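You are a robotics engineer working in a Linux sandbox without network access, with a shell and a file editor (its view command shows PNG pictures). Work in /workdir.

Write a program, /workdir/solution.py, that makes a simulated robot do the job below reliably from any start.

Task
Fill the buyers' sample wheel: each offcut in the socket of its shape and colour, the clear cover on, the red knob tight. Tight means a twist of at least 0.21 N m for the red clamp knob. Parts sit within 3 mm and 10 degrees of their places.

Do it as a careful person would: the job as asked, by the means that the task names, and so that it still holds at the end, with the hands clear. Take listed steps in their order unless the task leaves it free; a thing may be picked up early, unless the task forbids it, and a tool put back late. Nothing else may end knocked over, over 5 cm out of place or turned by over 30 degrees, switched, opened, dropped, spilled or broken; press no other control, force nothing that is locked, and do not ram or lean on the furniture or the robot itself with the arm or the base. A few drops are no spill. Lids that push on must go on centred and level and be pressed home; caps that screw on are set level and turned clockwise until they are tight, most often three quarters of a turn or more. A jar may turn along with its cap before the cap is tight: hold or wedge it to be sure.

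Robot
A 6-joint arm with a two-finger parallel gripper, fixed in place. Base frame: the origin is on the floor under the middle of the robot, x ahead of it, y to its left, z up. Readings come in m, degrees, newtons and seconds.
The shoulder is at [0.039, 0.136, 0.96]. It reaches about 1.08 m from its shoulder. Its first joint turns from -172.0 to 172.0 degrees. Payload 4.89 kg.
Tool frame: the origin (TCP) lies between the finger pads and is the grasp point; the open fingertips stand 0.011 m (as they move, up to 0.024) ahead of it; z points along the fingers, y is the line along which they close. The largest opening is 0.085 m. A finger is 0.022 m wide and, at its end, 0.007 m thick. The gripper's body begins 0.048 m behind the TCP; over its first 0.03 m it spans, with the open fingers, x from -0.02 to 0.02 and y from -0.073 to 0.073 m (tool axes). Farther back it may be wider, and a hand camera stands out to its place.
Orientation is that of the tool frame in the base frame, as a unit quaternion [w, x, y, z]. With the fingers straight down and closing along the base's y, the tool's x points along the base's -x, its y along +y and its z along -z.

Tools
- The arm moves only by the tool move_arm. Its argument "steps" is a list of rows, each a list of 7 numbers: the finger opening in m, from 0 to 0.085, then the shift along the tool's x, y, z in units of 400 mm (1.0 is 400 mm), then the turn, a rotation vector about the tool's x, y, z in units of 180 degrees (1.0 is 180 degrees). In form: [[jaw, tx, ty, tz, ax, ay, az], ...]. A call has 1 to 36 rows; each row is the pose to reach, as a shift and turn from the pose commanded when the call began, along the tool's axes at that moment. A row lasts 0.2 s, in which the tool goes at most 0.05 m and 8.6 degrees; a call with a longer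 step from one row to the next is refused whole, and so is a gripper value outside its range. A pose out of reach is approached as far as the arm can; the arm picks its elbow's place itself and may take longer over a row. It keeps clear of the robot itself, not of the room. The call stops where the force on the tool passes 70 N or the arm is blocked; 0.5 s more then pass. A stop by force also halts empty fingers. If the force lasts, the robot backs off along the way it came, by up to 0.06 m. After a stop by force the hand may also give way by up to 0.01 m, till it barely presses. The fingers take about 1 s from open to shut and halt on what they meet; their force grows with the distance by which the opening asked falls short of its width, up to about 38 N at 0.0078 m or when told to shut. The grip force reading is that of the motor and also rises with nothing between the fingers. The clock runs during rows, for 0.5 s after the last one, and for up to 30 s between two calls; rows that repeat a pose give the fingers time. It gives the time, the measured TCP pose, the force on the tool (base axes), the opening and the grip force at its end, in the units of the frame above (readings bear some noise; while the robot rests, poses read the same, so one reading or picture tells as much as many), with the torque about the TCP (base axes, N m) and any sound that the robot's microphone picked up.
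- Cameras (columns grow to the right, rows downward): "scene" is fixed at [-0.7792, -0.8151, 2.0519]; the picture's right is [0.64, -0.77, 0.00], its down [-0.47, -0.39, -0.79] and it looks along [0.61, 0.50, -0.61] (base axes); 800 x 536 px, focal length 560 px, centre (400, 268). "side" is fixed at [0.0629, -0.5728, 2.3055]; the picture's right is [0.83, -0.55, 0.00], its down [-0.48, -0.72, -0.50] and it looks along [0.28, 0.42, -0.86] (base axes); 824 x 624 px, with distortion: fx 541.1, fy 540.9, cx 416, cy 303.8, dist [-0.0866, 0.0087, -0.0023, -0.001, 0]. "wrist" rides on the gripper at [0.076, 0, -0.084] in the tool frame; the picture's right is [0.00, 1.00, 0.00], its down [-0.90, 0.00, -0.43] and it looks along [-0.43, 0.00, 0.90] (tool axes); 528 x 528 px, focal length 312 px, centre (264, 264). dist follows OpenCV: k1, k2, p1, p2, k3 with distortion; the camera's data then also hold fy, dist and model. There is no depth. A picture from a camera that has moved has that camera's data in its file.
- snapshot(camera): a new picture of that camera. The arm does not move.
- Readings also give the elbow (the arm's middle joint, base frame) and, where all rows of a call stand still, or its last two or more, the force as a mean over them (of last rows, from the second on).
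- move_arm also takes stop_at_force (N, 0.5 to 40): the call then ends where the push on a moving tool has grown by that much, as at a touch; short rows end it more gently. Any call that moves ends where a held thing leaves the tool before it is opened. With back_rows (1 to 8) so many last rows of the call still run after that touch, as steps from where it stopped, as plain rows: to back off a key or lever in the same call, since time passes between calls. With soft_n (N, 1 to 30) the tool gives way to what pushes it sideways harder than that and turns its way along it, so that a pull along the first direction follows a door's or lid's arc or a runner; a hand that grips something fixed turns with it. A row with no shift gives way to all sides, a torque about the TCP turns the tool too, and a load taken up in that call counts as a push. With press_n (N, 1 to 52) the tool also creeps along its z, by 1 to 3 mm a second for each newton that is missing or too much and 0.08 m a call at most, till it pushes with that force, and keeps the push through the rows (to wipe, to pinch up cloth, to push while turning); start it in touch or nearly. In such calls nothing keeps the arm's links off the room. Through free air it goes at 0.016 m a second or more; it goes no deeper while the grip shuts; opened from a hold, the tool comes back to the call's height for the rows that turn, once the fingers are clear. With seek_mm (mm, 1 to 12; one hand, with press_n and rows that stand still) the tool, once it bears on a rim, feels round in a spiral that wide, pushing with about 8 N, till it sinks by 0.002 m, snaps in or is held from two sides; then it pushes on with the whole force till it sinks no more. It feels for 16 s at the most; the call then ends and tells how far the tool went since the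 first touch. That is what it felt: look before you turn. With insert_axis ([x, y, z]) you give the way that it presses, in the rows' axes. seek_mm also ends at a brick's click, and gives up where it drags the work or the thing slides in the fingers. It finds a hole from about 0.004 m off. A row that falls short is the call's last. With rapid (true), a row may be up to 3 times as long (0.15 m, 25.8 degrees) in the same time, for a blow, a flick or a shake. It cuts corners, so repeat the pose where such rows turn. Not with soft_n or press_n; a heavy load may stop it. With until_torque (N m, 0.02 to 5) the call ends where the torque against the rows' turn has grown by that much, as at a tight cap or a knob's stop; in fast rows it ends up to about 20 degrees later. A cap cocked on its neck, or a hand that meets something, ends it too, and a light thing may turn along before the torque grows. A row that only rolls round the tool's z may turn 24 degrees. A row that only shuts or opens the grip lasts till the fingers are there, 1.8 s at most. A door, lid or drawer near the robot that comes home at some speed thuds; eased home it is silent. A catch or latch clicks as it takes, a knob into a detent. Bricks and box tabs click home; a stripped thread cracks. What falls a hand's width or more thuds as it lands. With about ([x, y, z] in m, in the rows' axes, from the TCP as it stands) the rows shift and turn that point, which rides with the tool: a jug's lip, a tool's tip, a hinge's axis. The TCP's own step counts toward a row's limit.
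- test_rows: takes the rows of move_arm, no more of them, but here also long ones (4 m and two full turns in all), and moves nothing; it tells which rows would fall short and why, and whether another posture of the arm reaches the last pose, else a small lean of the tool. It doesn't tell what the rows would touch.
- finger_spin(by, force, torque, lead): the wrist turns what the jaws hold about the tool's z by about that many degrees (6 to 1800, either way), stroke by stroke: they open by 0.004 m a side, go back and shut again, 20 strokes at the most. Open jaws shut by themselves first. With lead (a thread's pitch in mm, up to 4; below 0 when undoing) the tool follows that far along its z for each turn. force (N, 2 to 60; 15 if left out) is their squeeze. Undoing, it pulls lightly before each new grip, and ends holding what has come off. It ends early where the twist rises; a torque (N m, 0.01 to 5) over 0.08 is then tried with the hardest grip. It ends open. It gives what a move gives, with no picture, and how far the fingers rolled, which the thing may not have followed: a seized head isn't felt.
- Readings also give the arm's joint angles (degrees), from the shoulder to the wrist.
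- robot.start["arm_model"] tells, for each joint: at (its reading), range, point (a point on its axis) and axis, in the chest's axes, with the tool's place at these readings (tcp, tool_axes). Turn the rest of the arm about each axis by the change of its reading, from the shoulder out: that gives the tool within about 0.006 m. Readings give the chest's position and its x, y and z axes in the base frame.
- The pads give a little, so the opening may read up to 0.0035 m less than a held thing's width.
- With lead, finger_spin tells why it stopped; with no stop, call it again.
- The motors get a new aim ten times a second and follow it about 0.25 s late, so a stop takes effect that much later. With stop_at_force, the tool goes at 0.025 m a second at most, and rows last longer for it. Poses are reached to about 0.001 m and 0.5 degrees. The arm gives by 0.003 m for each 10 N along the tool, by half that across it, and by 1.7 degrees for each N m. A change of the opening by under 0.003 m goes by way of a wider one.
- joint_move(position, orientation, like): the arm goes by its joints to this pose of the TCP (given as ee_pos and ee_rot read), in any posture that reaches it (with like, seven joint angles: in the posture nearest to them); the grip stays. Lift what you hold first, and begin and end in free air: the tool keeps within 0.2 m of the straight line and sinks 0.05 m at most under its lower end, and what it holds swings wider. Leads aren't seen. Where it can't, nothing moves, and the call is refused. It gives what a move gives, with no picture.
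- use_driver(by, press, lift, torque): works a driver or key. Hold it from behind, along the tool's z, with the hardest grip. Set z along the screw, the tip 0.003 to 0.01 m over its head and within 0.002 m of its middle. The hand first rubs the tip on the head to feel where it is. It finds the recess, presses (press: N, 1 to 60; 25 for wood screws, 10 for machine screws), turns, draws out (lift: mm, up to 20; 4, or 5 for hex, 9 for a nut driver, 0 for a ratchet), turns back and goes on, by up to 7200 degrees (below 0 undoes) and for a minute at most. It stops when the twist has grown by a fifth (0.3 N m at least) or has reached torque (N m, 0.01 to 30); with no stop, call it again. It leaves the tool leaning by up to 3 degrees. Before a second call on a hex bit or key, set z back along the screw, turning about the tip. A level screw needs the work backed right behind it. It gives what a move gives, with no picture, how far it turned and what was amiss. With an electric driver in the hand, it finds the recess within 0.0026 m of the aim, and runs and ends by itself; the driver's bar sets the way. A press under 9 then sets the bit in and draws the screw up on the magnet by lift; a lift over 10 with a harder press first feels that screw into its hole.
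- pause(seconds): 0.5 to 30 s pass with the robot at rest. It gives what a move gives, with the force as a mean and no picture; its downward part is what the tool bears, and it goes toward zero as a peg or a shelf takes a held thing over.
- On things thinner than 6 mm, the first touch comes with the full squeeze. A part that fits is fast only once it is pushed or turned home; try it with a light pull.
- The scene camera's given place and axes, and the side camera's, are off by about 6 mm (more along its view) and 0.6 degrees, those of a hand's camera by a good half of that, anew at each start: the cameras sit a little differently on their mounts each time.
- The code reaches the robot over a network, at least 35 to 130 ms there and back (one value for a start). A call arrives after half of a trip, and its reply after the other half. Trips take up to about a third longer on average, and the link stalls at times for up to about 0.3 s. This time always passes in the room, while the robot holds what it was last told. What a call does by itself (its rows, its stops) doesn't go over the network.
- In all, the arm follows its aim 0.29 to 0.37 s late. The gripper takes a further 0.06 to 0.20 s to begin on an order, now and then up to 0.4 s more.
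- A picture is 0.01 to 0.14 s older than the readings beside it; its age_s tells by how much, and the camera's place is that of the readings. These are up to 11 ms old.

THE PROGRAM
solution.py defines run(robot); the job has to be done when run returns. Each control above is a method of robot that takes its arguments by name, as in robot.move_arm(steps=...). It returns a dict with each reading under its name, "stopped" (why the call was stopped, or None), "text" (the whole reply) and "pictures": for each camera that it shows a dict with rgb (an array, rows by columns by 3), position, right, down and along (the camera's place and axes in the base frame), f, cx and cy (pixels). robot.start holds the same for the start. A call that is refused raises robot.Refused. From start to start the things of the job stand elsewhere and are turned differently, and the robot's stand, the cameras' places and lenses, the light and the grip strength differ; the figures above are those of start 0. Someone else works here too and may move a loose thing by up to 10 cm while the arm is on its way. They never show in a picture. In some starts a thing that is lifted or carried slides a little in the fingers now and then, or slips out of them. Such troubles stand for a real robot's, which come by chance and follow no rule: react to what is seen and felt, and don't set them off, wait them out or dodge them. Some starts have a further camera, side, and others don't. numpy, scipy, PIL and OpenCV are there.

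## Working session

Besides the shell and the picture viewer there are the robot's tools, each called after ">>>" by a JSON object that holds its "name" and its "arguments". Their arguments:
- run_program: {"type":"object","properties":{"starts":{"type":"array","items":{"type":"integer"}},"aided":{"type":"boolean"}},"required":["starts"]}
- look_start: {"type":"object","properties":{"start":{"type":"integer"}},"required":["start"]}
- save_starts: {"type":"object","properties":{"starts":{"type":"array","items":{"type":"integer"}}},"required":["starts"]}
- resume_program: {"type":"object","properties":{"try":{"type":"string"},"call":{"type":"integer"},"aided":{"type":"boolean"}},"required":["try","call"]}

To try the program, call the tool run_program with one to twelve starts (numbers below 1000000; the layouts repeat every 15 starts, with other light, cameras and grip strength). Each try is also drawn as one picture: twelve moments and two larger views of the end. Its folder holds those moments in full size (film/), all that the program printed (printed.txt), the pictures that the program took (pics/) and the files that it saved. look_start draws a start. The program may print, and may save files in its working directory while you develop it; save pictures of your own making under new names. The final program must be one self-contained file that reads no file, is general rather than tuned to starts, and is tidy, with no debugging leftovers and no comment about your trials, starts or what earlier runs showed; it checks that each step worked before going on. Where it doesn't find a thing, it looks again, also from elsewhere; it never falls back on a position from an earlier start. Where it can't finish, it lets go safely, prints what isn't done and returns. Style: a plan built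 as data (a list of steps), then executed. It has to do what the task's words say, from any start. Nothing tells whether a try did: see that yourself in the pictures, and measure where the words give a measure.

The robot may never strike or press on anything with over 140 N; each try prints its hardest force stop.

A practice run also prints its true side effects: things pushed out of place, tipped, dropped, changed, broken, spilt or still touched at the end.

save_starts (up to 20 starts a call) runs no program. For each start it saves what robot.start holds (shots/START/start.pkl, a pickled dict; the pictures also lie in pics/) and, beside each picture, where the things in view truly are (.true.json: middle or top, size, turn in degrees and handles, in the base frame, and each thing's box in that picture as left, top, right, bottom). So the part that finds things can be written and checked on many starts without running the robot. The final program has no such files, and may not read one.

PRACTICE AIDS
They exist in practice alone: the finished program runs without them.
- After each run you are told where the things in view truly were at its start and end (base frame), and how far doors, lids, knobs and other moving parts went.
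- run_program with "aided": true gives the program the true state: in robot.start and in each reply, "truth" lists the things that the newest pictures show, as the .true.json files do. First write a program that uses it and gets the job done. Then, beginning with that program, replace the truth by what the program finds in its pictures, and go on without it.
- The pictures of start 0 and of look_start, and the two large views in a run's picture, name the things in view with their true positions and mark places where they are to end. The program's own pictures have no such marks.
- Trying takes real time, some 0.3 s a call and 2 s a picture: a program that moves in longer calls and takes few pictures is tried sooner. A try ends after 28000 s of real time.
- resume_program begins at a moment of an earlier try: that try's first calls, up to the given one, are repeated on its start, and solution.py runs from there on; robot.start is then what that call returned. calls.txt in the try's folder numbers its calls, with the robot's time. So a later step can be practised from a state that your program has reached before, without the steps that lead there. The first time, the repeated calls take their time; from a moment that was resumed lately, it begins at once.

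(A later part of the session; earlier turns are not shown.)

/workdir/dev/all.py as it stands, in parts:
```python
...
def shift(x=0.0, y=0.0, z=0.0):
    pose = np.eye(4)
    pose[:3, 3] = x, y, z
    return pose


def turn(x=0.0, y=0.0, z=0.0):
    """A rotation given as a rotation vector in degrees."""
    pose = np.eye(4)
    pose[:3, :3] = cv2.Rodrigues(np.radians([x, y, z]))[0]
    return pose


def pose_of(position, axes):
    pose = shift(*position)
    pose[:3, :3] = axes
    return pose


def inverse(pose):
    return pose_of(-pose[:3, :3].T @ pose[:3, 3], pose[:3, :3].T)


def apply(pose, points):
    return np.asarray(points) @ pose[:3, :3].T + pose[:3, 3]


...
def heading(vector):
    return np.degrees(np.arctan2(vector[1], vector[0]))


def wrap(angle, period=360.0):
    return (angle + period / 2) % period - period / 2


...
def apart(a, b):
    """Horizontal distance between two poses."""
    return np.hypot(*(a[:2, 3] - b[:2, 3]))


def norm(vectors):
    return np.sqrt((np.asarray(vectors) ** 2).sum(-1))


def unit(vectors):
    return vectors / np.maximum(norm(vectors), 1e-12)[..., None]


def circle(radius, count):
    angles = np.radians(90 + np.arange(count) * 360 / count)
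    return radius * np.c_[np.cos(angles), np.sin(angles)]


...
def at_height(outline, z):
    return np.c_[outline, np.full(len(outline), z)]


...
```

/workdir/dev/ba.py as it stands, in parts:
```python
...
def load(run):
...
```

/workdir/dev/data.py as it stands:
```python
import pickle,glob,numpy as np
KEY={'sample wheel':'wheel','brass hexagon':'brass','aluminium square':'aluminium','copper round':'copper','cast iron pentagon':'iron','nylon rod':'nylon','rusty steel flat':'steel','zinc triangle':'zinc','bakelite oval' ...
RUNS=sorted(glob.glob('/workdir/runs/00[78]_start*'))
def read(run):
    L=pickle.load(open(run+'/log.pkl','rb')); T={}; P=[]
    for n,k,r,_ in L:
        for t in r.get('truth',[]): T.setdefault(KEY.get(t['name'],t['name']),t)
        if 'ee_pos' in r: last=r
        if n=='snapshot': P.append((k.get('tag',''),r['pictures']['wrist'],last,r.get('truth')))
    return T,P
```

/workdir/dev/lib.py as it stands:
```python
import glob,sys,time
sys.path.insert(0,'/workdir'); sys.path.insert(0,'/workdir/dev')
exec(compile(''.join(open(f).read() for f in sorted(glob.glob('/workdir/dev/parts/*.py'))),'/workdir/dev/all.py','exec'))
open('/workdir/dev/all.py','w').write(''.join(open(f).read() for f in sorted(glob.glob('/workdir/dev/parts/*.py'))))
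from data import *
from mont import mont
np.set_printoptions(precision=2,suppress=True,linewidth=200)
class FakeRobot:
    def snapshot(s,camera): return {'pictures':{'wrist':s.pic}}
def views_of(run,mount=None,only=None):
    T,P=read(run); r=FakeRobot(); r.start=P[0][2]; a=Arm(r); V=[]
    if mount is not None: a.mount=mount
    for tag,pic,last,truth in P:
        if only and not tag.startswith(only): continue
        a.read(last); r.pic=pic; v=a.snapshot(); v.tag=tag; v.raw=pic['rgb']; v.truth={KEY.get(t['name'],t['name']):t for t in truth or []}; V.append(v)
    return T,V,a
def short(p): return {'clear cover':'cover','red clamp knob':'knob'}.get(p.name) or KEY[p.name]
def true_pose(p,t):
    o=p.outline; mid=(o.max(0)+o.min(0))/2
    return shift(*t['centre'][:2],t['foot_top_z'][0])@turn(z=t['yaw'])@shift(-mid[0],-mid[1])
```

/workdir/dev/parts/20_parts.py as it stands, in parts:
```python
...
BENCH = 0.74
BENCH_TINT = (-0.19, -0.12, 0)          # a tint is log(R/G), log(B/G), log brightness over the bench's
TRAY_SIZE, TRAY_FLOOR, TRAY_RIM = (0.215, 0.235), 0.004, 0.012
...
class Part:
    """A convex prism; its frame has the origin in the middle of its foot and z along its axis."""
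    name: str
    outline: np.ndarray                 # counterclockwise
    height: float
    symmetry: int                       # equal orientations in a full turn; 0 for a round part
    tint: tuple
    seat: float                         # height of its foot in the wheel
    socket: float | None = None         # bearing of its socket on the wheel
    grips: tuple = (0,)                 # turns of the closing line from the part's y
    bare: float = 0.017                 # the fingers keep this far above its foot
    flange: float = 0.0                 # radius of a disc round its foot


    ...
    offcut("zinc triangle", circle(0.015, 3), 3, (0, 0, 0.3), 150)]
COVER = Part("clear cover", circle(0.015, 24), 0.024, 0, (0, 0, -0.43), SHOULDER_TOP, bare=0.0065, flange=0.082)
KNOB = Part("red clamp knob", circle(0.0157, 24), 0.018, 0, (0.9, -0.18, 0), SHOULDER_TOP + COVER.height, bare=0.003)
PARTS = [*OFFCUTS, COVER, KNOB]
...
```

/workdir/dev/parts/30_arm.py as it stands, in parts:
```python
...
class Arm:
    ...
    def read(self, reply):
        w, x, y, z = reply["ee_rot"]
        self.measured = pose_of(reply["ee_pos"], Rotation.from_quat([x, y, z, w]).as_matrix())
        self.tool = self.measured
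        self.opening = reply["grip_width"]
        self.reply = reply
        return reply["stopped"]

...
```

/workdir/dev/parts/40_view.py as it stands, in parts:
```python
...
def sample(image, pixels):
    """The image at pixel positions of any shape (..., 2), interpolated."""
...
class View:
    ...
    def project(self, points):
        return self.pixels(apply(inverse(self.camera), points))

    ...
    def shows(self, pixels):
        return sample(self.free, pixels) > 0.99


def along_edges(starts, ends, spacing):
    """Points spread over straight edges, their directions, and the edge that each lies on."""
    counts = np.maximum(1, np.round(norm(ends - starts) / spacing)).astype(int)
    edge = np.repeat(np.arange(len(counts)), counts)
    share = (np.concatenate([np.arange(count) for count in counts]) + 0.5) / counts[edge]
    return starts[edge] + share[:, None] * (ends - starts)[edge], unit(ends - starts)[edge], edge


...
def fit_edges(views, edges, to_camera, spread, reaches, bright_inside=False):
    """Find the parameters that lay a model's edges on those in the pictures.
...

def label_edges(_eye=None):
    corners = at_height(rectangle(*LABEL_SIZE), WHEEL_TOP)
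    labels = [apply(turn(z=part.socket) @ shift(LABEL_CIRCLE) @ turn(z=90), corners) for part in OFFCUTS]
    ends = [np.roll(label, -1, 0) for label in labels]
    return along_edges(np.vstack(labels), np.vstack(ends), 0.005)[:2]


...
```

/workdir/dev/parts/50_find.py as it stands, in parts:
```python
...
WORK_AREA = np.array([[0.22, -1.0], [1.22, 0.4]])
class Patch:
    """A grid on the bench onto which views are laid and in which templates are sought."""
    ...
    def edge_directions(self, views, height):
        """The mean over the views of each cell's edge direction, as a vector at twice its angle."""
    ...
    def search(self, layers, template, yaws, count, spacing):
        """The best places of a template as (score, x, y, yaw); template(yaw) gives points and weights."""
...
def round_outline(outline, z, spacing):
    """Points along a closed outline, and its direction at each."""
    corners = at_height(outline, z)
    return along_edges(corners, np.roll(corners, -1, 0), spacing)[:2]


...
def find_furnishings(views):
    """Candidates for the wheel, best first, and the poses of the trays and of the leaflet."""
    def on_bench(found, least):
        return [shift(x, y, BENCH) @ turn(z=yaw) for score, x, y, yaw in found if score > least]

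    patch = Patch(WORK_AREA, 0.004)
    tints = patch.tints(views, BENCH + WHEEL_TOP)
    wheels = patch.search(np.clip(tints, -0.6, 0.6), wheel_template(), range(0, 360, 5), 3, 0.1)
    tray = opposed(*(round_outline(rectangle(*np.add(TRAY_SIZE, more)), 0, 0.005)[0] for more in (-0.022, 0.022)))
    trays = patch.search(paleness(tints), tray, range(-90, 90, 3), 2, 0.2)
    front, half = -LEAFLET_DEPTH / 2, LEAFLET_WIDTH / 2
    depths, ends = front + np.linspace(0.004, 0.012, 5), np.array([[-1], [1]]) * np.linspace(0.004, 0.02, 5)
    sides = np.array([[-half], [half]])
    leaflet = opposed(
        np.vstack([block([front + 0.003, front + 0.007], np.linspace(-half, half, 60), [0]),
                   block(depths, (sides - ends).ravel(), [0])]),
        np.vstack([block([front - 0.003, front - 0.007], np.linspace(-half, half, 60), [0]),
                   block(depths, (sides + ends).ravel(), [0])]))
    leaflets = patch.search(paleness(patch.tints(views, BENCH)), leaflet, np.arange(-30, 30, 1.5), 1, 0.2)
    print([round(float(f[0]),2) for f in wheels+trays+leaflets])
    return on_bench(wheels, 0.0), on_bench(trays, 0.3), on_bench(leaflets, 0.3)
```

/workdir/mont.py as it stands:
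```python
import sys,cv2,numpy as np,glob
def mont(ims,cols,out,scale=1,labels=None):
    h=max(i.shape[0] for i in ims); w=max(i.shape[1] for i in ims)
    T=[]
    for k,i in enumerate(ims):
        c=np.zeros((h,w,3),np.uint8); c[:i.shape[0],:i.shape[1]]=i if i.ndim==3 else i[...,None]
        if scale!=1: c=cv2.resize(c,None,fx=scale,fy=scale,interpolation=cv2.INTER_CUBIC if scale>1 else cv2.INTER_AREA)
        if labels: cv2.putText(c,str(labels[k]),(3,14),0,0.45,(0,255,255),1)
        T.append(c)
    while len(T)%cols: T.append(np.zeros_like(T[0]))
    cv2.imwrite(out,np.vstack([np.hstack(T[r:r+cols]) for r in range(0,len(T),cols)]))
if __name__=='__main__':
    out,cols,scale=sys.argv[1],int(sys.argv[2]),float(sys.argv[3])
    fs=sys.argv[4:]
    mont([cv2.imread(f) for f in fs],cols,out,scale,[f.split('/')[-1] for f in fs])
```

View /workdir/v/a.png

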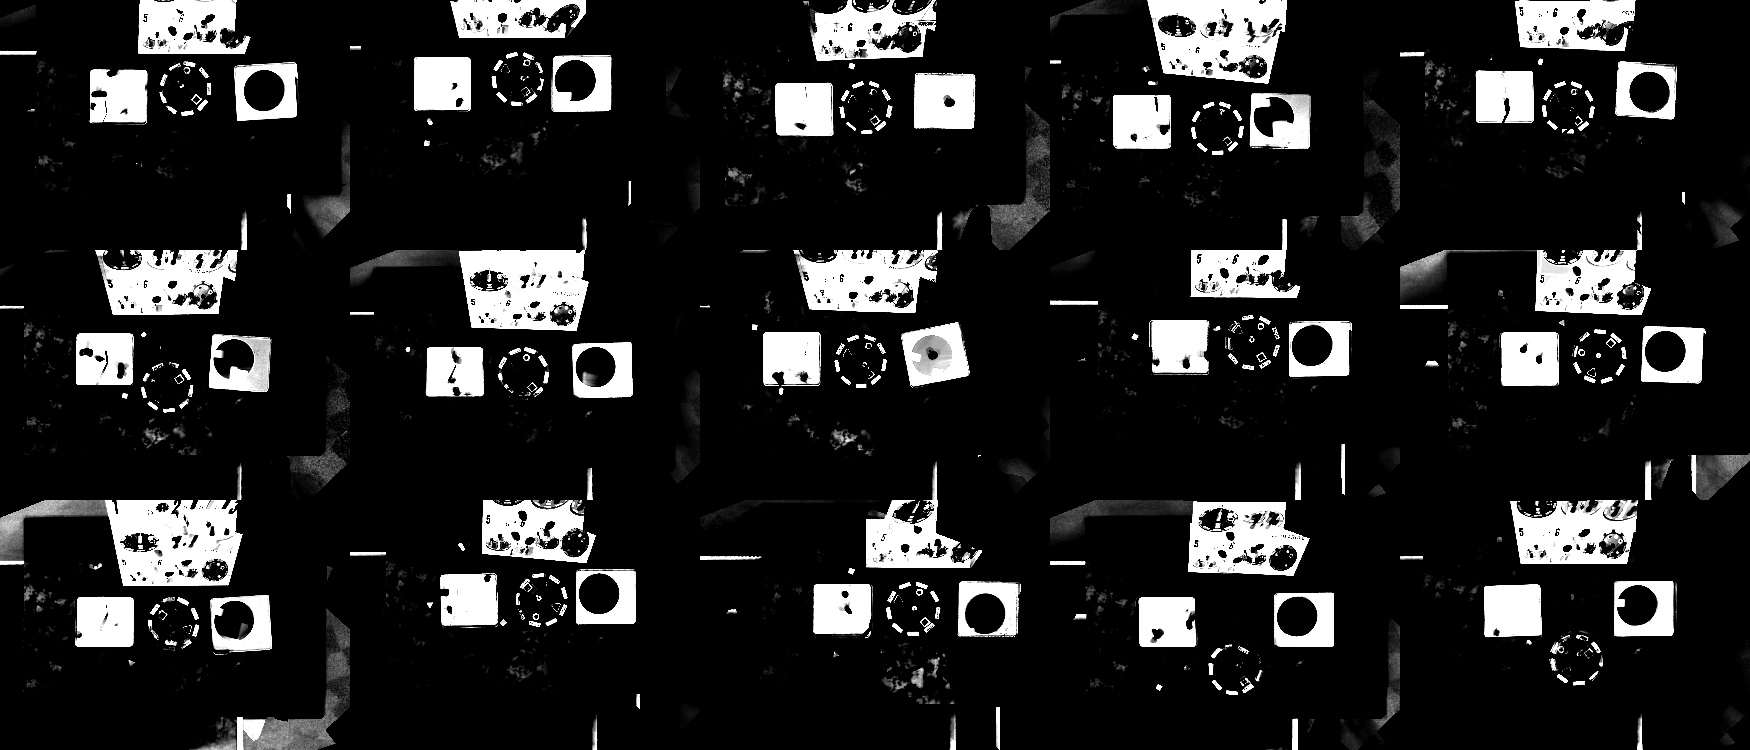

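```bash
cd /workdir; python - <<'E'
p='dev/parts/50_find.py'; s=open(p).read()
s=s.replace("    print([round(float(f[0]),2) for f in wheels+trays+leaflets])\n","")
s=s.replace("on_bench(wheels, 0.0), on_bench(trays, 0.3), on_bench(leaflets, 0.3)","on_bench(wheels, 0.1), on_bench(trays, 0.55), on_bench(leaflets, 0.6)")
s+='''def floor_under(xy, trays):
    """The height of what carries a part at these places."""
    height = np.full(xy.shape[:-1], BENCH)
    for tray in trays:
        inside = np.abs((xy - tray[:2, 3]) @ tray[:2, :2]) < np.divide(TRAY_SIZE, 2)
        height[inside.all(-1)] = BENCH + TRAY_FLOOR
    return height


def top_template(part):
    points, directions = round_outline(part.outline - 0.0003 * unit(part.outline), 0, 0.0015)

    def template(yaw):
        doubled = 2 * (np.arctan2(directions[:, 1], directions[:, 0]) + np.radians(yaw + 90))
        return apply(turn(z=yaw), points), np.c_[np.cos(doubled), np.sin(doubled)] / len(points)
    return template


def tint_gap(tint, part):
    """How far a tint is from a part's own; a gloss may wash its colour out and make it brighter."""
    gloss = np.array([0, 0.25, 0.5, 0.7])[:, None]
    looks = part.tint + gloss * (np.array([0, 0, part.tint[2] + 0.6]) - part.tint)
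    return (norm((tint - looks) * [5, 5, 1]) + 0.3 * gloss[:, 0]).min()


def tint_of(views, part, pose):
    inside = apply(pose, at_height(np.vstack([part.outline * 0.5, part.outline * 0.65]), part.height))
    tints = [np.median(sample(view.tint, pixels)[seen], 0) for view in views
             for pixels in [view.project(inside)] for seen in [view.shows(pixels)] if seen.mean() > 0.5]
    return np.median(tints, 0) if tints else np.array(BENCH_TINT)


def sightings(views, parts, corners, trays, count):
    """For each part, places where it may stand, as (merit, pose)."""
    patch = Patch(corners, 0.00125)
    floor = floor_under(patch.xy, trays)
    fields = {height: patch.edge_directions(views, floor + height) for height in {part.height for part in parts}}
    found = {}
    for part in parts:
        yaws = range(0, 360 // part.symmetry, 10) if part.symmetry else [0]
        found[part] = []
        for score, x, y, yaw in patch.search(fields[part.height], top_template(part), yaws, count, 0.015):
            pose = shift(x, y, floor_under(np.array([x, y]), trays)) @ turn(z=yaw)
            pose, support = fit_standing(views, part, pose, (3, 2, 1.5))
            found[part].append((score, support, tint_gap(tint_of(views, part, pose), part), pose))
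    return found
'''
open(p,'w').write(s)
p='dev/parts/40_view.py'; s=open(p).read()
s=s.replace('''def label_edges(''','''def part_edges(part, eye):
    """The edges of a part that can be seen from a place in its frame."""
    foot, top = at_height(part.outline, 0), at_height(part.outline, part.height)
    sides = unit(np.roll(foot, -1, 0) - foot)
    facing = (np.cross(sides, [0, 0, 1]) * (eye - foot)).sum(1) > 0
    corner = (sides * np.roll(sides, 1, 0)).sum(1) < 0.7
    upright = (facing != np.roll(facing, 1)) | (facing & corner)
    rings = [(top, facing | (eye[2] > part.height)), (foot, (facing | (eye[2] < 0)) & (not part.flange))]
    if part.bore and eye[2] > part.height:
        rings.append((at_height(circle(part.bore, 12), part.height), slice(None)))
    if part.flange:
        rings.append((at_height(circle(part.flange, 90), 0.003), slice(None, None, 2)))
    starts = np.vstack([foot[upright], *(ring[seen] for ring, seen in rings)])
    ends = np.vstack([top[upright], *(np.roll(ring, -1, 0)[seen] for ring, seen in rings)])
    return along_edges(starts, ends, 0.003)[:2]


def fit_standing(views, part, pose, reaches):
    """The pose of a part that rests on a level surface, and the share of its edges that was found."""
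    def moved(p):
        return shift(*pose[:3, 3] + p[:3]) @ turn(z=p[3]) @ pose_of([0, 0, 0], pose[:3, :3])
    found, support = fit_edges(views, lambda eye: part_edges(part, eye),
                               lambda view, p: inverse(view.camera) @ moved(p),
                               [0.004, 0.004, 0.0003, 10 if part.symmetry else 0.01], reaches)
    return moved(found), support


def label_edges(''')
open(p,'w').write(s)
p='dev/parts/20_parts.py'; s=open(p).read()
s=s.replace("    flange: float = 0.0 ","    bore: float = 0.0                   # radius of a hole along its axis\n    flange: float = 0.0 ")
s=s.replace("bare=0.0065, flange","bare=0.0065, bore=0.0045, flange").replace("bare=0.003)","bare=0.003, bore=0.0042)")
open(p,'w').write(s)
E
cat > dev/t9.py <<'E'
from lib import *
from multiprocessing import Pool
M=pickle.load(open('/workdir/dev/mounts.pkl','rb'))
def one(run):
    cv2.setNumThreads(1)
    T,V,a=views_of(run,M[run],'survey')
    W,Tr,L=find_furnishings(V)
    t=time.time(); F=sightings(V,PARTS,WORK_AREA,Tr,12); t=time.time()-t
    return run,t,T,{short(p):f for p,f in F.items()},W,L
R=Pool(2).map(one,RUNS)
pickle.dump(R,open('/workdir/dev/sight.pkl','wb'))
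for run,t,T,F,W,L in R:
    out=[]
    for p in PARTS:
        P=true_pose(p,T[short(p)]); f=F[short(p)]
        k=[i for i,c in enumerate(f) if apart(c[3],P)<0.006]
        out.append('%s:'%short(p)[:3]+('%d %.2f %.2f %.1f'%(k[0],*f[k[0]][:3]) if k else 'MISS'))
    print(run[-2:],'%.0fs'%t,' | '.join(out))
E
cd dev; python t9.py
```

```text
15 16s cop:0 0.75 0.53 0.5 | alu:0 0.60 0.52 0.1 | bra:0 0.65 0.50 0.1 | ste:0 0.59 0.54 0.1 | nyl:0 0.74 0.66 0.2 | iro:0 0.56 0.52 0.2 | lea:0 0.64 0.63 0.1 | bak:0 0.70 0.67 0.2 | zin:0 0.65 0.68 0.2 | cov:8 0.50 0.63 0.1 | kno:0 0.76 0.43 0.2
16 15s cop:0 0.74 0.58 0.2 | alu:0 0.69 0.78 0.1 | bra:0 0.66 0.60 0.2 | ste:0 0.54 0.48 0.2 | nyl:0 0.77 0.79 0.2 | iro:0 0.65 0.65 0.0 | lea:0 0.74 0.69 0.1 | bak:0 0.72 0.53 0.5 | zin:0 0.53 0.76 0.1 | cov:8 0.52 0.72 0.1 | kno:0 0.80 0.46 0.3
17 17s cop:1 0.65 0.73 0.3 | alu:0 0.60 0.69 0.1 | bra:0 0.65 0.68 0.3 | ste:0 0.61 0.65 0.5 | nyl:2 0.62 0.59 0.4 | iro:0 0.65 0.60 0.1 | lea:0 0.68 0.67 0.1 | bak:0 0.75 0.72 0.4 | zin:0 0.52 0.62 0.1 | cov:2 0.68 0.70 0.1 | kno:0 0.72 0.52 0.3
18 15s cop:2 0.67 0.49 0.3 | alu:0 0.73 0.70 0.2 | bra:0 0.58 0.61 0.6 | ste:0 0.62 0.72 0.1 | nyl:1 0.68 0.76 0.1 | iro:0 0.68 0.59 0.1 | lea:0 0.68 0.75 0.1 | bak:0 0.71 0.82 0.1 | zin:0 0.52 0.71 0.0 | cov:4 0.60 0.69 0.2 | kno:0 0.73 0.53 0.6
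19 16s cop:0 0.69 0.64 0.7 | alu:0 0.60 0.61 0.1 | bra:2 0.55 0.52 0.6 | ste:0 0.60 0.65 0.1 | nyl:0 0.67 0.61 0.3 | iro:0 0.64 0.50 0.1 | lea:0 0.72 0.63 0.1 | bak:0 0.66 0.65 0.3 | zin:0 0.55 0.73 0.1 | cov:4 0.57 0.66 0.1 | kno:0 0.73 0.54 0.3
20 15s cop:1 0.65 0.51 0.4 | alu:0 0.71 0.59 0.1 | bra:0 0.67 0.56 0.3 | ste:0 0.61 0.77 0.2 | nyl:0 0.76 0.68 0.1 | iro:0 0.59 0.71 0.3 | lea:0 0.70 0.79 0.1 | bak:0 0.71 0.52 0.6 | zin:0 0.55 0.74 0.1 | cov:1 0.70 0.70 0.2 | kno:0 0.71 0.60 0.4
21 15s cop:1 0.71 0.60 0.6 | alu:0 0.67 0.66 0.3 | bra:0 0.71 0.56 0.4 | ste:0 0.56 0.51 0.2 | nyl:0 0.75 0.83 0.2 | iro:0 0.66 0.83 0.2 | lea:0 0.76 0.79 0.0 | bak:0 0.73 0.71 0.4 | zin:0 0.59 0.78 0.1 | cov:4 0.60 0.64 0.1 | kno:0 0.75 0.56 0.6
22 16s cop:0 0.75 0.65 0.1 | alu:0 0.68 0.76 0.1 | bra:1 0.63 0.66 0.4 | ste:0 0.62 0.73 0.3 | nyl:2 0.57 0.90 0.6 | iro:0 0.64 0.76 0.1 | lea:0 0.72 0.64 0.2 | bak:0 0.65 0.62 0.1 | zin:0 0.64 0.64 0.1 | cov:1 0.71 0.78 0.2 | kno:0 0.74 0.51 0.1
23 17s cop:0 0.76 0.41 0.3 | alu:0 0.58 0.47 0.1 | bra:1 0.60 0.48 0.1 | ste:0 0.60 0.51 0.2 | nyl:2 0.62 0.72 0.1 | iro:0 0.65 0.48 0.1 | lea:0 0.69 0.65 0.1 | bak:0 0.67 0.67 0.1 | zin:0 0.59 0.53 0.1 | cov:11 0.40 0.50 0.1 | kno:0 0.66 0.64 0.4
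24 17s cop:0 0.74 0.53 0.3 | alu:0 0.71 0.83 0.1 | bra:0 0.67 0.59 0.3 | ste:0 0.61 0.79 0.1 | nyl:1 0.72 0.65 0.6 | iro:0 0.67 0.74 0.1 | lea:0 0.72 0.79 0.1 | bak:0 0.67 0.71 0.1 | zin:0 0.62 0.69 0.1 | cov:4 0.65 0.75 0.1 | kno:0 0.77 0.57 0.6
25 18s cop:0 0.74 0.50 0.2 | alu:0 0.64 0.53 0.1 | bra:0 0.71 0.61 0.4 | ste:0 0.57 0.64 0.1 | nyl:0 0.70 0.72 0.2 | iro:2 0.56 0.65 0.1 | lea:0 0.66 0.63 0.1 | bak:0 0.74 0.75 0.3 | zin:0 0.61 0.65 0.2 | cov:5 0.62 0.65 0.2 | kno:0 0.76 0.54 0.4
26 16s cop:1 0.71 0.73 0.6 | alu:0 0.64 0.78 0.1 | bra:0 0.68 0.62 0.1 | ste:0 0.64 0.70 0.1 | nyl:0 0.75 0.81 0.4 | iro:0 0.67 0.75 0.1 | lea:0 0.71 0.84 0.1 | bak:0 0.73 0.72 0.1 | zin:0 0.67 0.69 0.1 | cov:5 0.61 0.76 0.2 | kno:0 0.74 0.57 0.6
27 15s cop:1 0.69 0.56 0.2 | alu:0 0.71 0.73 0.1 | bra:0 0.67 0.61 0.6 | ste:0 0.64 0.72 0.1 | nyl:0 0.74 0.59 0.1 | iro:0 0.63 0.59 0.1 | lea:0 0.72 0.74 0.2 | bak:0 0.72 0.53 0.2 | zin:0 0.63 0.77 0.2 | cov:4 0.67 0.70 0.1 | kno:0 0.75 0.50 0.3
28 14s cop:0 0.74 0.80 0.5 | alu:0 0.72 0.66 0.2 | bra:0 0.65 0.53 0.2 | ste:0 0.63 0.63 0.2 | nyl:0 0.72 0.48 0.2 | iro:0 0.64 0.62 0.1 | lea:0 0.71 0.67 0.1 | bak:0 0.67 0.52 0.4 | zin:0 0.63 0.57 0.2 | cov:9 0.55 0.63 0.1 | kno:1 0.72 0.62 0.6
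29 15s cop:1 0.74 0.58 0.3 | alu:0 0.71 0.80 0.1 | bra:0 0.71 0.50 0.6 | ste:0 0.65 0.69 0.2 | nyl:0 0.82 0.65 0.3 | iro:0 0.68 0.66 0.1 | lea:0 0.70 0.67 0.1 | bak:0 0.74 0.67 0.2 | zin:0 0.61 0.74 0.2 | cov:8 0.47 0.53 0.2 | kno:1 0.74 0.54 0.4
```

```bash
cd /workdir/dev; cat > t10.py <<'E'
from lib import *
R=pickle.load(open('/workdir/dev/sight.pkl','rb'))
for ws,wg in((0.5,0.3),(0.3,0.3),(0.5,0.15),(1,0.3)):
  print(ws,wg)
  for p in PARTS:
    tr=[];fa=[];mg=[]
    for run,t,T,F,W,L in R:
        P=true_pose(p,T[short(p)]); f=F[short(p)]
        m=[(c[0]+ws*c[1]-wg*c[2],c) for c in f if apart(c[3],W[0])>0.1]
        a=max(x for x,c in m if apart(c[3],P)<0.006); 
        b,c=max([(x,c) for x,c in m if apart(c[3],P)>=0.016] or [(0,f[0])],key=lambda e:e[0])
        who=min(PARTS,key=lambda q:apart(c[3],true_pose(q,T[short(q)]))); d=apart(c[3],true_pose(who,T[short(who)]))
        tr.append(a); fa.append((b,short(who) if d<0.02 else '-',run[-2:])); mg.append(a-b)
    print('  ',short(p).ljust(10),'true min %.2f med %.2f'%(min(tr),np.median(tr)),'margin %.2f'%min(mg),['%.2f %s %s'%e for e in sorted(fa)[::-1][:3]], 'bg %.2f'%max([e[0] for e in fa if e[1]=='-'] or [0]))
E
python t10.py | head -24
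```

```text
0.5 0.3
   copper     true min 0.79 med 0.90 margin 0.22 ['0.60 iron 21', '0.60 brass 29', '0.59 brass 27'] bg 0.57
   aluminium  true min 0.79 med 0.99 margin 0.28 ['0.67 - 24', '0.61 - 29', '0.59 - 19'] bg 0.67
   brass      true min 0.61 med 0.86 margin 0.06 ['0.55 copper 19', '0.55 - 24', '0.53 copper 21'] bg 0.55
   steel      true min 0.73 med 0.89 margin 0.31 ['0.53 - 22', '0.48 - 15', '0.47 - 20'] bg 0.53
   nylon      true min 0.79 med 1.00 margin 0.30 ['0.63 - 21', '0.60 - 28', '0.54 - 19'] bg 0.63
   iron       true min 0.77 med 0.94 margin 0.35 ['0.54 aluminium 29', '0.54 aluminium 27', '0.50 aluminium 24'] bg 0.47
   lead       true min 0.94 med 1.02 margin 0.34 ['0.66 zinc 27', '0.63 zinc 21', '0.63 zinc 26'] bg 0.29
   bakelite   true min 0.79 med 0.97 margin 0.14 ['0.77 - 23', '0.71 - 15', '0.70 - 16'] bg 0.77
   zinc       true min 0.79 med 0.89 margin 0.34 ['0.49 - 20', '0.49 - 22', '0.48 - 19'] bg 0.49
   cover      true min 0.62 med 0.88 margin 0.20 ['0.48 iron 21', '0.42 iron 23', '0.30 lead 25'] bg -0.15
   knob       true min 0.81 med 0.89 margin 0.21 ['0.74 - 16', '0.59 bakelite 18', '0.51 - 19'] bg 0.74
0.3 0.3
   copper     true min 0.68 med 0.79 margin 0.23 ['0.50 - 29', '0.49 - 17', '0.46 - 20'] bg 0.50
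   aluminium  true min 0.70 med 0.86 margin 0.25 ['0.59 - 24', '0.56 - 29', '0.49 - 19'] bg 0.59
   brass      true min 0.51 med 0.75 margin 0.05 ['0.48 - 24', '0.46 copper 19', '0.45 - 29'] bg 0.48
   steel      true min 0.64 med 0.75 margin 0.27 ['0.43 - 22', '0.42 - 15', '0.41 - 20'] bg 0.43
   nylon      true min 0.65 med 0.87 margin 0.24 ['0.54 - 21', '0.51 - 28', '0.49 - 24'] bg 0.54
   iron       true min 0.66 med 0.82 margin 0.33 ['0.46 aluminium 29', '0.45 aluminium 27', '0.41 aluminium 24'] bg 0.39
   lead       true min 0.81 med 0.88 margin 0.29 ['0.55 zinc 27', '0.53 zinc 28', '0.51 zinc 26'] bg 0.23
   bakelite   true min 0.69 med 0.83 margin 0.12 ['0.68 - 23', '0.64 - 15', '0.62 - 22'] bg 0.68
   zinc       true min 0.66 med 0.76 margin 0.28 ['0.41 - 22', '0.39 - 19', '0.39 aluminium 26'] bg 0.41
   cover      true min 0.52 med 0.75 margin 0.12 ['0.47 iron 21', '0.40 iron 23', '0.27 lead 25'] bg -0.19
   knob       true min 0.71 med 0.77 margin 0.17 ['0.64 - 16', '0.54 bakelite 18', '0.46 bakelite 17'] bg 0.64
```

```bash
cd /workdir/dev; cat > t11.py <<'E'
from lib import *
M=pickle.load(open('/workdir/dev/mounts.pkl','rb'))
R={r[0]:r for r in pickle.load(open('/workdir/dev/sight.pkl','rb'))}
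S={};ims=[]
def draw(v,p,P,sc=3,half=45):
    c=v.project(apply(P,[[0,0,p.height/2]]))[0]
    im=cv2.resize(cv2.getRectSubPix(v.raw[...,::-1].copy(),(2*half+1,2*half+1),tuple(map(float,c))),None,fx=sc,fy=sc,interpolation=cv2.INTER_CUBIC)
    pts,_=part_edges(p,(inverse(P)@v.camera)[:3,3])
    for q in (v.project(apply(P,pts))-c+half+0.5)*sc-0.5: cv2.circle(im,tuple(np.round(q).astype(int)),1,(255,0,255),-1)
    return im
for run in RUNS:
    T,V,a=views_of(run,M[run])
    for p in PARTS:
        w=p.name.split()[0]; vs=[v for v in V if v.tag in('far '+w,'near '+w)]
        if len(vs)<2: continue
        P=true_pose(p,vs[0].truth.get(short(p),T[short(p)]))
        P0=shift(*np.random.normal(0,0.002,2))@P@turn(z=np.random.normal(0,4))
        res=[]
        for use in (vs[:1],vs[1:],vs):
            Q,s=fit_standing(use,p,P0,(8,5,3,2,1.5))
            res.append(np.r_[(Q[:2,3]-P[:2,3])*1e3,wrap(heading(Q[:3,0])-heading(P[:3,0]),360/p.symmetry) if p.symmetry else 0,s])
        S.setdefault(short(p),[]).append(np.r_[res[2],res[0][:3]-res[1][:3],tint_gap(tint_of(vs,p,Q),p)])
        if run==RUNS[3] or run==RUNS[9]: ims.append(draw(vs[1],p,Q))
for n,s in S.items(): s=np.array(s); print(n.ljust(10),len(s),'rms',np.sqrt((s**2).mean(0)),'max',np.abs(s).max(0),'minsup %.2f'%s[:,3].min())
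mont(ims,6,'/workdir/v/a.png',1)
E
python t11.py
```

```text
cover      15 rms [0.92 0.86 0.   0.58 0.28 0.4  0.   0.13] max [1.92 1.86 0.   0.71 0.68 0.92 0.   0.18] minsup 0.38
copper     12 rms [0.76 0.73 0.   0.77 1.02 1.13 0.   0.46] max [1.27 1.44 0.   0.91 1.88 3.63 0.   0.63] minsup 0.62
aluminium  12 rms [0.69 0.9  1.54 0.76 0.62 0.65 1.33 0.23] max [1.06 2.65 4.11 0.97 1.96 1.64 3.58 0.49] minsup 0.28
brass      12 rms [1.32 0.62 7.72 0.68 0.5  0.98 5.54 0.58] max [ 2.55  1.02 24.79  0.82  1.17  3.26 16.81  0.8 ] minsup 0.35
steel      12 rms [0.46 0.44 1.27 0.8  0.28 0.18 0.44 0.32] max [1.11 0.74 2.14 0.88 0.65 0.45 0.81 0.71] minsup 0.71
nylon      12 rms [0.47 0.52 0.   0.84 0.32 0.24 0.   0.24] max [0.77 0.99 0.   0.96 0.86 0.54 0.   0.6 ] minsup 0.62
iron       12 rms [0.56 0.44 1.2  0.81 0.47 0.68 1.44 0.21] max [0.91 0.78 2.19 0.88 1.07 2.13 4.5  0.59] minsup 0.48
lead       12 rms [0.64 1.78 1.4  0.81 0.77 0.24 0.51 0.35] max [1.81 5.78 3.21 0.93 2.43 0.5  1.04 1.13] minsup 0.09
bakelite   12 rms [0.74 0.4  3.38 0.78 0.44 0.29 1.1  0.42] max [1.49 0.97 8.02 0.86 1.27 0.48 2.56 0.72] minsup 0.65
zinc       12 rms [0.85 0.9  2.94 0.69 0.89 0.47 1.55 0.14] max [1.34 1.94 4.96 0.77 1.96 1.18 3.51 0.2 ] minsup 0.56
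knob       12 rms [0.57 0.75 0.   0.52 0.32 0.28 0.   0.4 ] max [1.34 1.39 0.   0.64 0.59 0.59 0.   0.63] minsup 0.38
```

View /workdir/v/a.png

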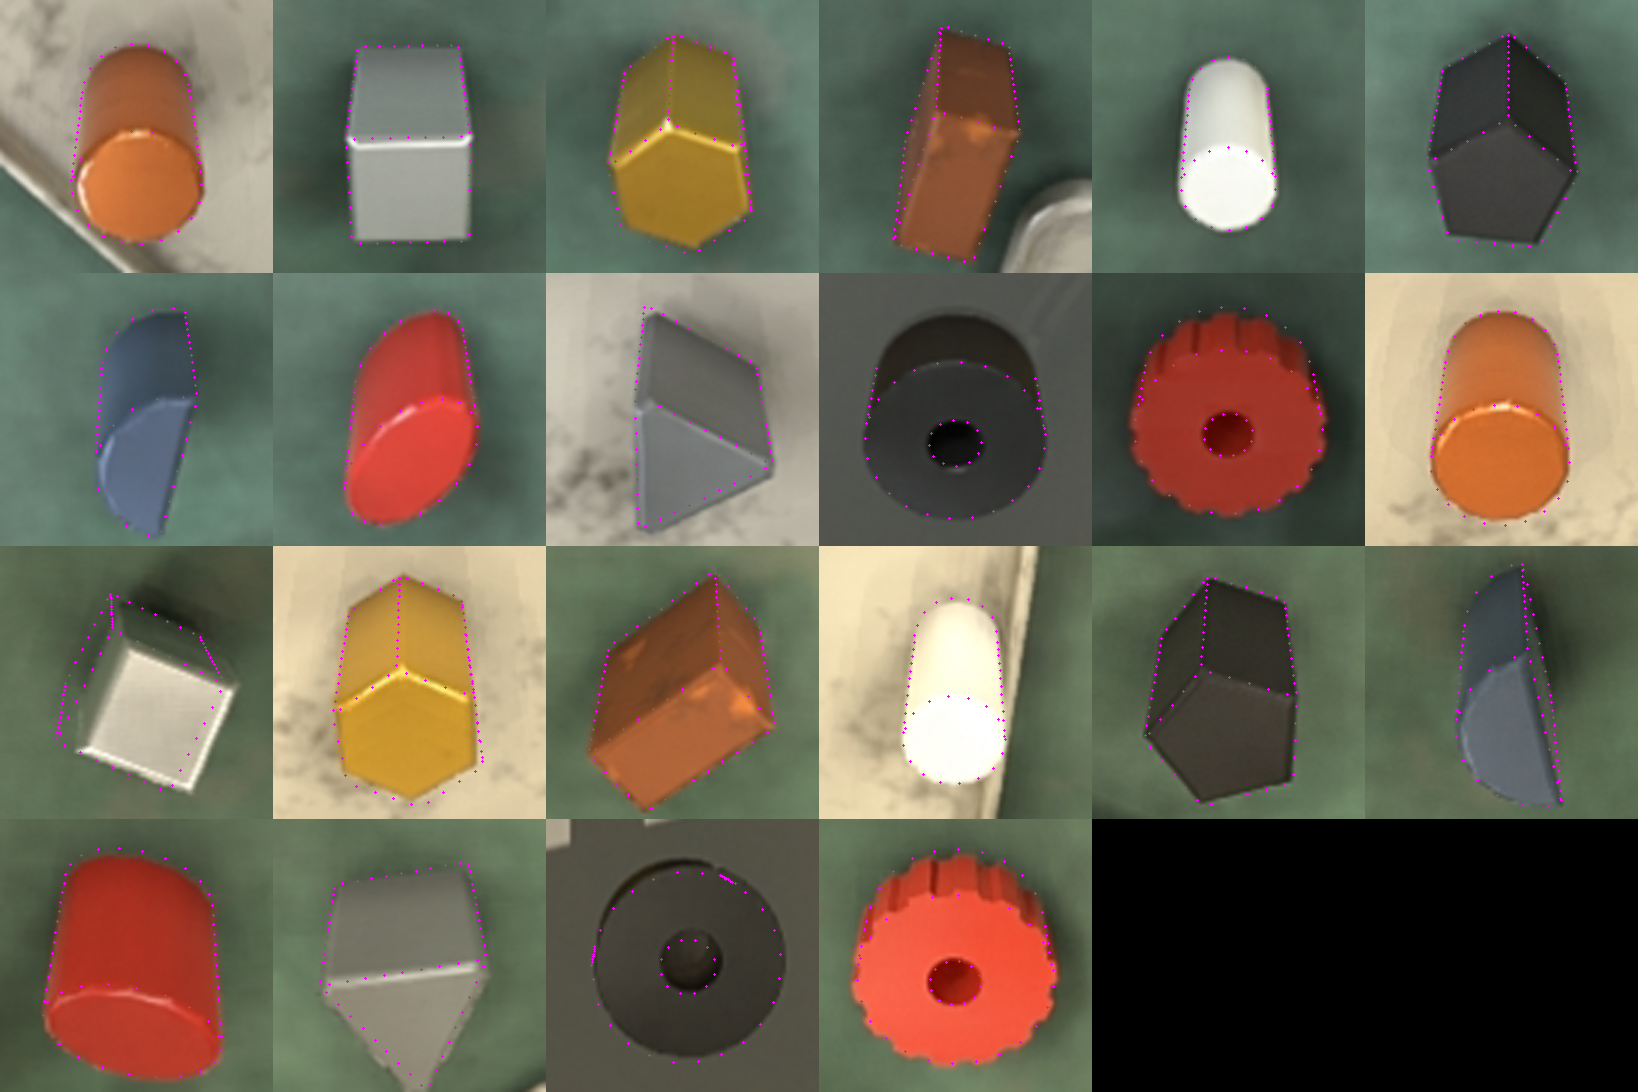

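```bash
cd /workdir/dev; df -h /workdir | tail -1; cat > t12.py <<'E'
from lib import *
import dataclasses
M=pickle.load(open('/workdir/dev/mounts.pkl','rb'))
S={}
for run in RUNS:
    T,V,a=views_of(run,M[run])
    if run.endswith('23'):
        for v in V: print(v.tag,v.tool[:3,3],v.truth.get('iron',{}).get('centre'))
    for p in PARTS:
        w=p.name.split()[0]; vs=[v for v in V if v.tag in('far '+w,'near '+w)]
        if len(vs)<2: continue
        P=true_pose(p,vs[0].truth.get(short(p),T[short(p)]))
        P,s=fit_standing(vs,p,P,(3,2,1.5))
        def tc(view,q): return inverse(view.camera)@P@shift(q[0],q[1])@turn(z=q[2])@np.diag([1+q[3],1+q[4],1+q[5],1])
        q=dataclasses.replace(p,flange=0)
        f,s2=fit_edges(vs,lambda e:part_edges(q,e),tc,[0.003,0.003,5 if p.symmetry else .01,0.05,0.05,0.05],(2,2,1.5))
        ext=p.outline.max(0)-p.outline.min(0)
        S.setdefault(short(p),[]).append(np.r_[ext*f[3:5]*1e3,p.height*f[5]*1e3,s,s2])
        if p.flange:
            Q=P@shift(f[0],f[1])
            ring=lambda e: round_outline(circle(0.082,90),0.003,0.005)
            f,s=fit_edges(vs,ring,lambda view,q:inverse(view.camera)@Q@shift(0,0,q[0])@np.diag([1+q[1],1+q[1],1,1]),[0.004,0.03],(4,3,2,1.5))
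            S.setdefault('flange',[]).append([f[0]*1e3,f[1]*82,s])
for n,s in S.items(): print(n.ljust(10),np.median(s,0),np.std(s,0))
E
python t12.py
```

```text
/dev/vda        252G  2.3G   79G   3% /
survey [ 0.4  -0.43  1.04] [0.58, -0.058, 0.76]
survey [ 0.53 -0.28  1.05] [0.58, -0.058, 0.76]
survey [ 0.6  -0.1   1.04] [0.58, -0.058, 0.76]
survey [0.6  0.1  1.04] [0.58, -0.058, 0.76]
survey [0.84 0.14 1.03] [0.58, -0.058, 0.76]
survey [ 0.83 -0.15  1.03] [0.58, -0.058, 0.76]
survey [ 0.73 -0.42  1.03] [0.58, -0.058, 0.76]
survey [ 0.54 -0.63  1.03] [0.58, -0.058, 0.76]
calib [ 0.81 -0.4   0.89] [0.58, -0.058, 0.76]
calib [ 0.84 -0.42  0.89] [0.58, -0.058, 0.76]
calib [ 0.85 -0.41  0.89] [0.58, -0.058, 0.76]
calib [ 0.85 -0.41  0.89] [0.58, -0.058, 0.76]
far red [ 0.6  -0.84  0.84] [0.58, -0.058, 0.76]
near red [ 0.6  -0.84  0.8 ] [0.58, -0.058, 0.76]
far clear [ 0.83 -0.65  0.85] [0.58, -0.058, 0.76]
near clear [ 0.83 -0.65  0.81] [0.58, -0.058, 0.76]
far copper [ 0.69 -0.37  0.87] [0.58, -0.058, 0.76]
near copper [ 0.69 -0.37  0.82] [0.58, -0.058, 0.76]
far nylon [ 0.9  -0.26  0.86] [0.58, -0.058, 0.76]
near nylon [ 0.9  -0.26  0.82] [0.58, -0.058, 0.76]
far rusty [ 0.8  -0.22  0.87] [0.58, -0.058, 0.76]
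near rusty [ 0.8  -0.22  0.82] [0.58, -0.058, 0.76]
far zinc [ 0.64 -0.18  0.86] [0.58, -0.058, 0.76]
near zinc [ 0.64 -0.18  0.82] [0.58, -0.058, 0.76]
far brass [ 0.77 -0.15  0.87] [0.58, -0.058, 0.76]
near brass [ 0.77 -0.15  0.83] [0.58, -0.058, 0.76]
far bakelite [ 0.98 -0.07  0.86] [0.58, -0.058, 0.76]
near bakelite [ 0.98 -0.07  0.82] [0.58, -0.058, 0.76]
far cast [ 0.58 -0.06  0.87] [0.58, -0.058, 0.76]
near cast [ 0.58 -0.06  0.82] [0.555, -0.126, 0.76]
far lead [ 0.77 -0.03  0.87] [0.546, -0.152, 0.76]
near lead [ 0.77 -0.03  0.82] [0.546, -0.152, 0.76]
far aluminium [0.87 0.07 0.86] [0.546, -0.152, 0.76]
near aluminium [0.87 0.07 0.82] [0.546, -0.152, 0.76]
cover      [0.24 0.18 0.01 0.52 0.87] [0.44 0.27 0.18 0.08 0.12]
flange     [-2.88  0.27  0.93] [2.32 0.97 0.09]
copper     [-0.38 -0.15 -0.94  0.72  0.9 ] [0.34 0.29 0.48 0.12 0.04]
aluminium  [ 0.06  0.09 -0.59  0.79  0.84] [0.22 0.36 0.73 0.15 0.17]
brass      [-0.29 -0.23 -1.27  0.68  0.85] [0.32 0.17 0.63 0.08 0.05]
steel      [ 0.16 -0.01 -1.01  0.78  0.87] [0.31 0.18 0.32 0.05 0.05]
nylon      [ 0.26  0.21 -0.61  0.83  0.93] [0.31 0.15 0.31 0.1  0.07]
iron       [-0.2  -0.03 -0.65  0.83  0.91] [0.29 0.33 0.48 0.1  0.12]
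lead       [-0.19 -0.14 -0.83  0.86  0.94] [0.18 0.17 0.45 0.07 0.04]
bakelite   [-0.24 -0.28 -0.77  0.79  0.87] [0.3  0.21 0.58 0.06 0.06]
zinc       [0.06 0.26 0.26 0.65 0.77] [0.51 0.39 1.   0.07 0.1 ]
knob       [0.49 0.76 0.07 0.47 0.65] [0.47 0.61 0.07 0.09 0.07]
```

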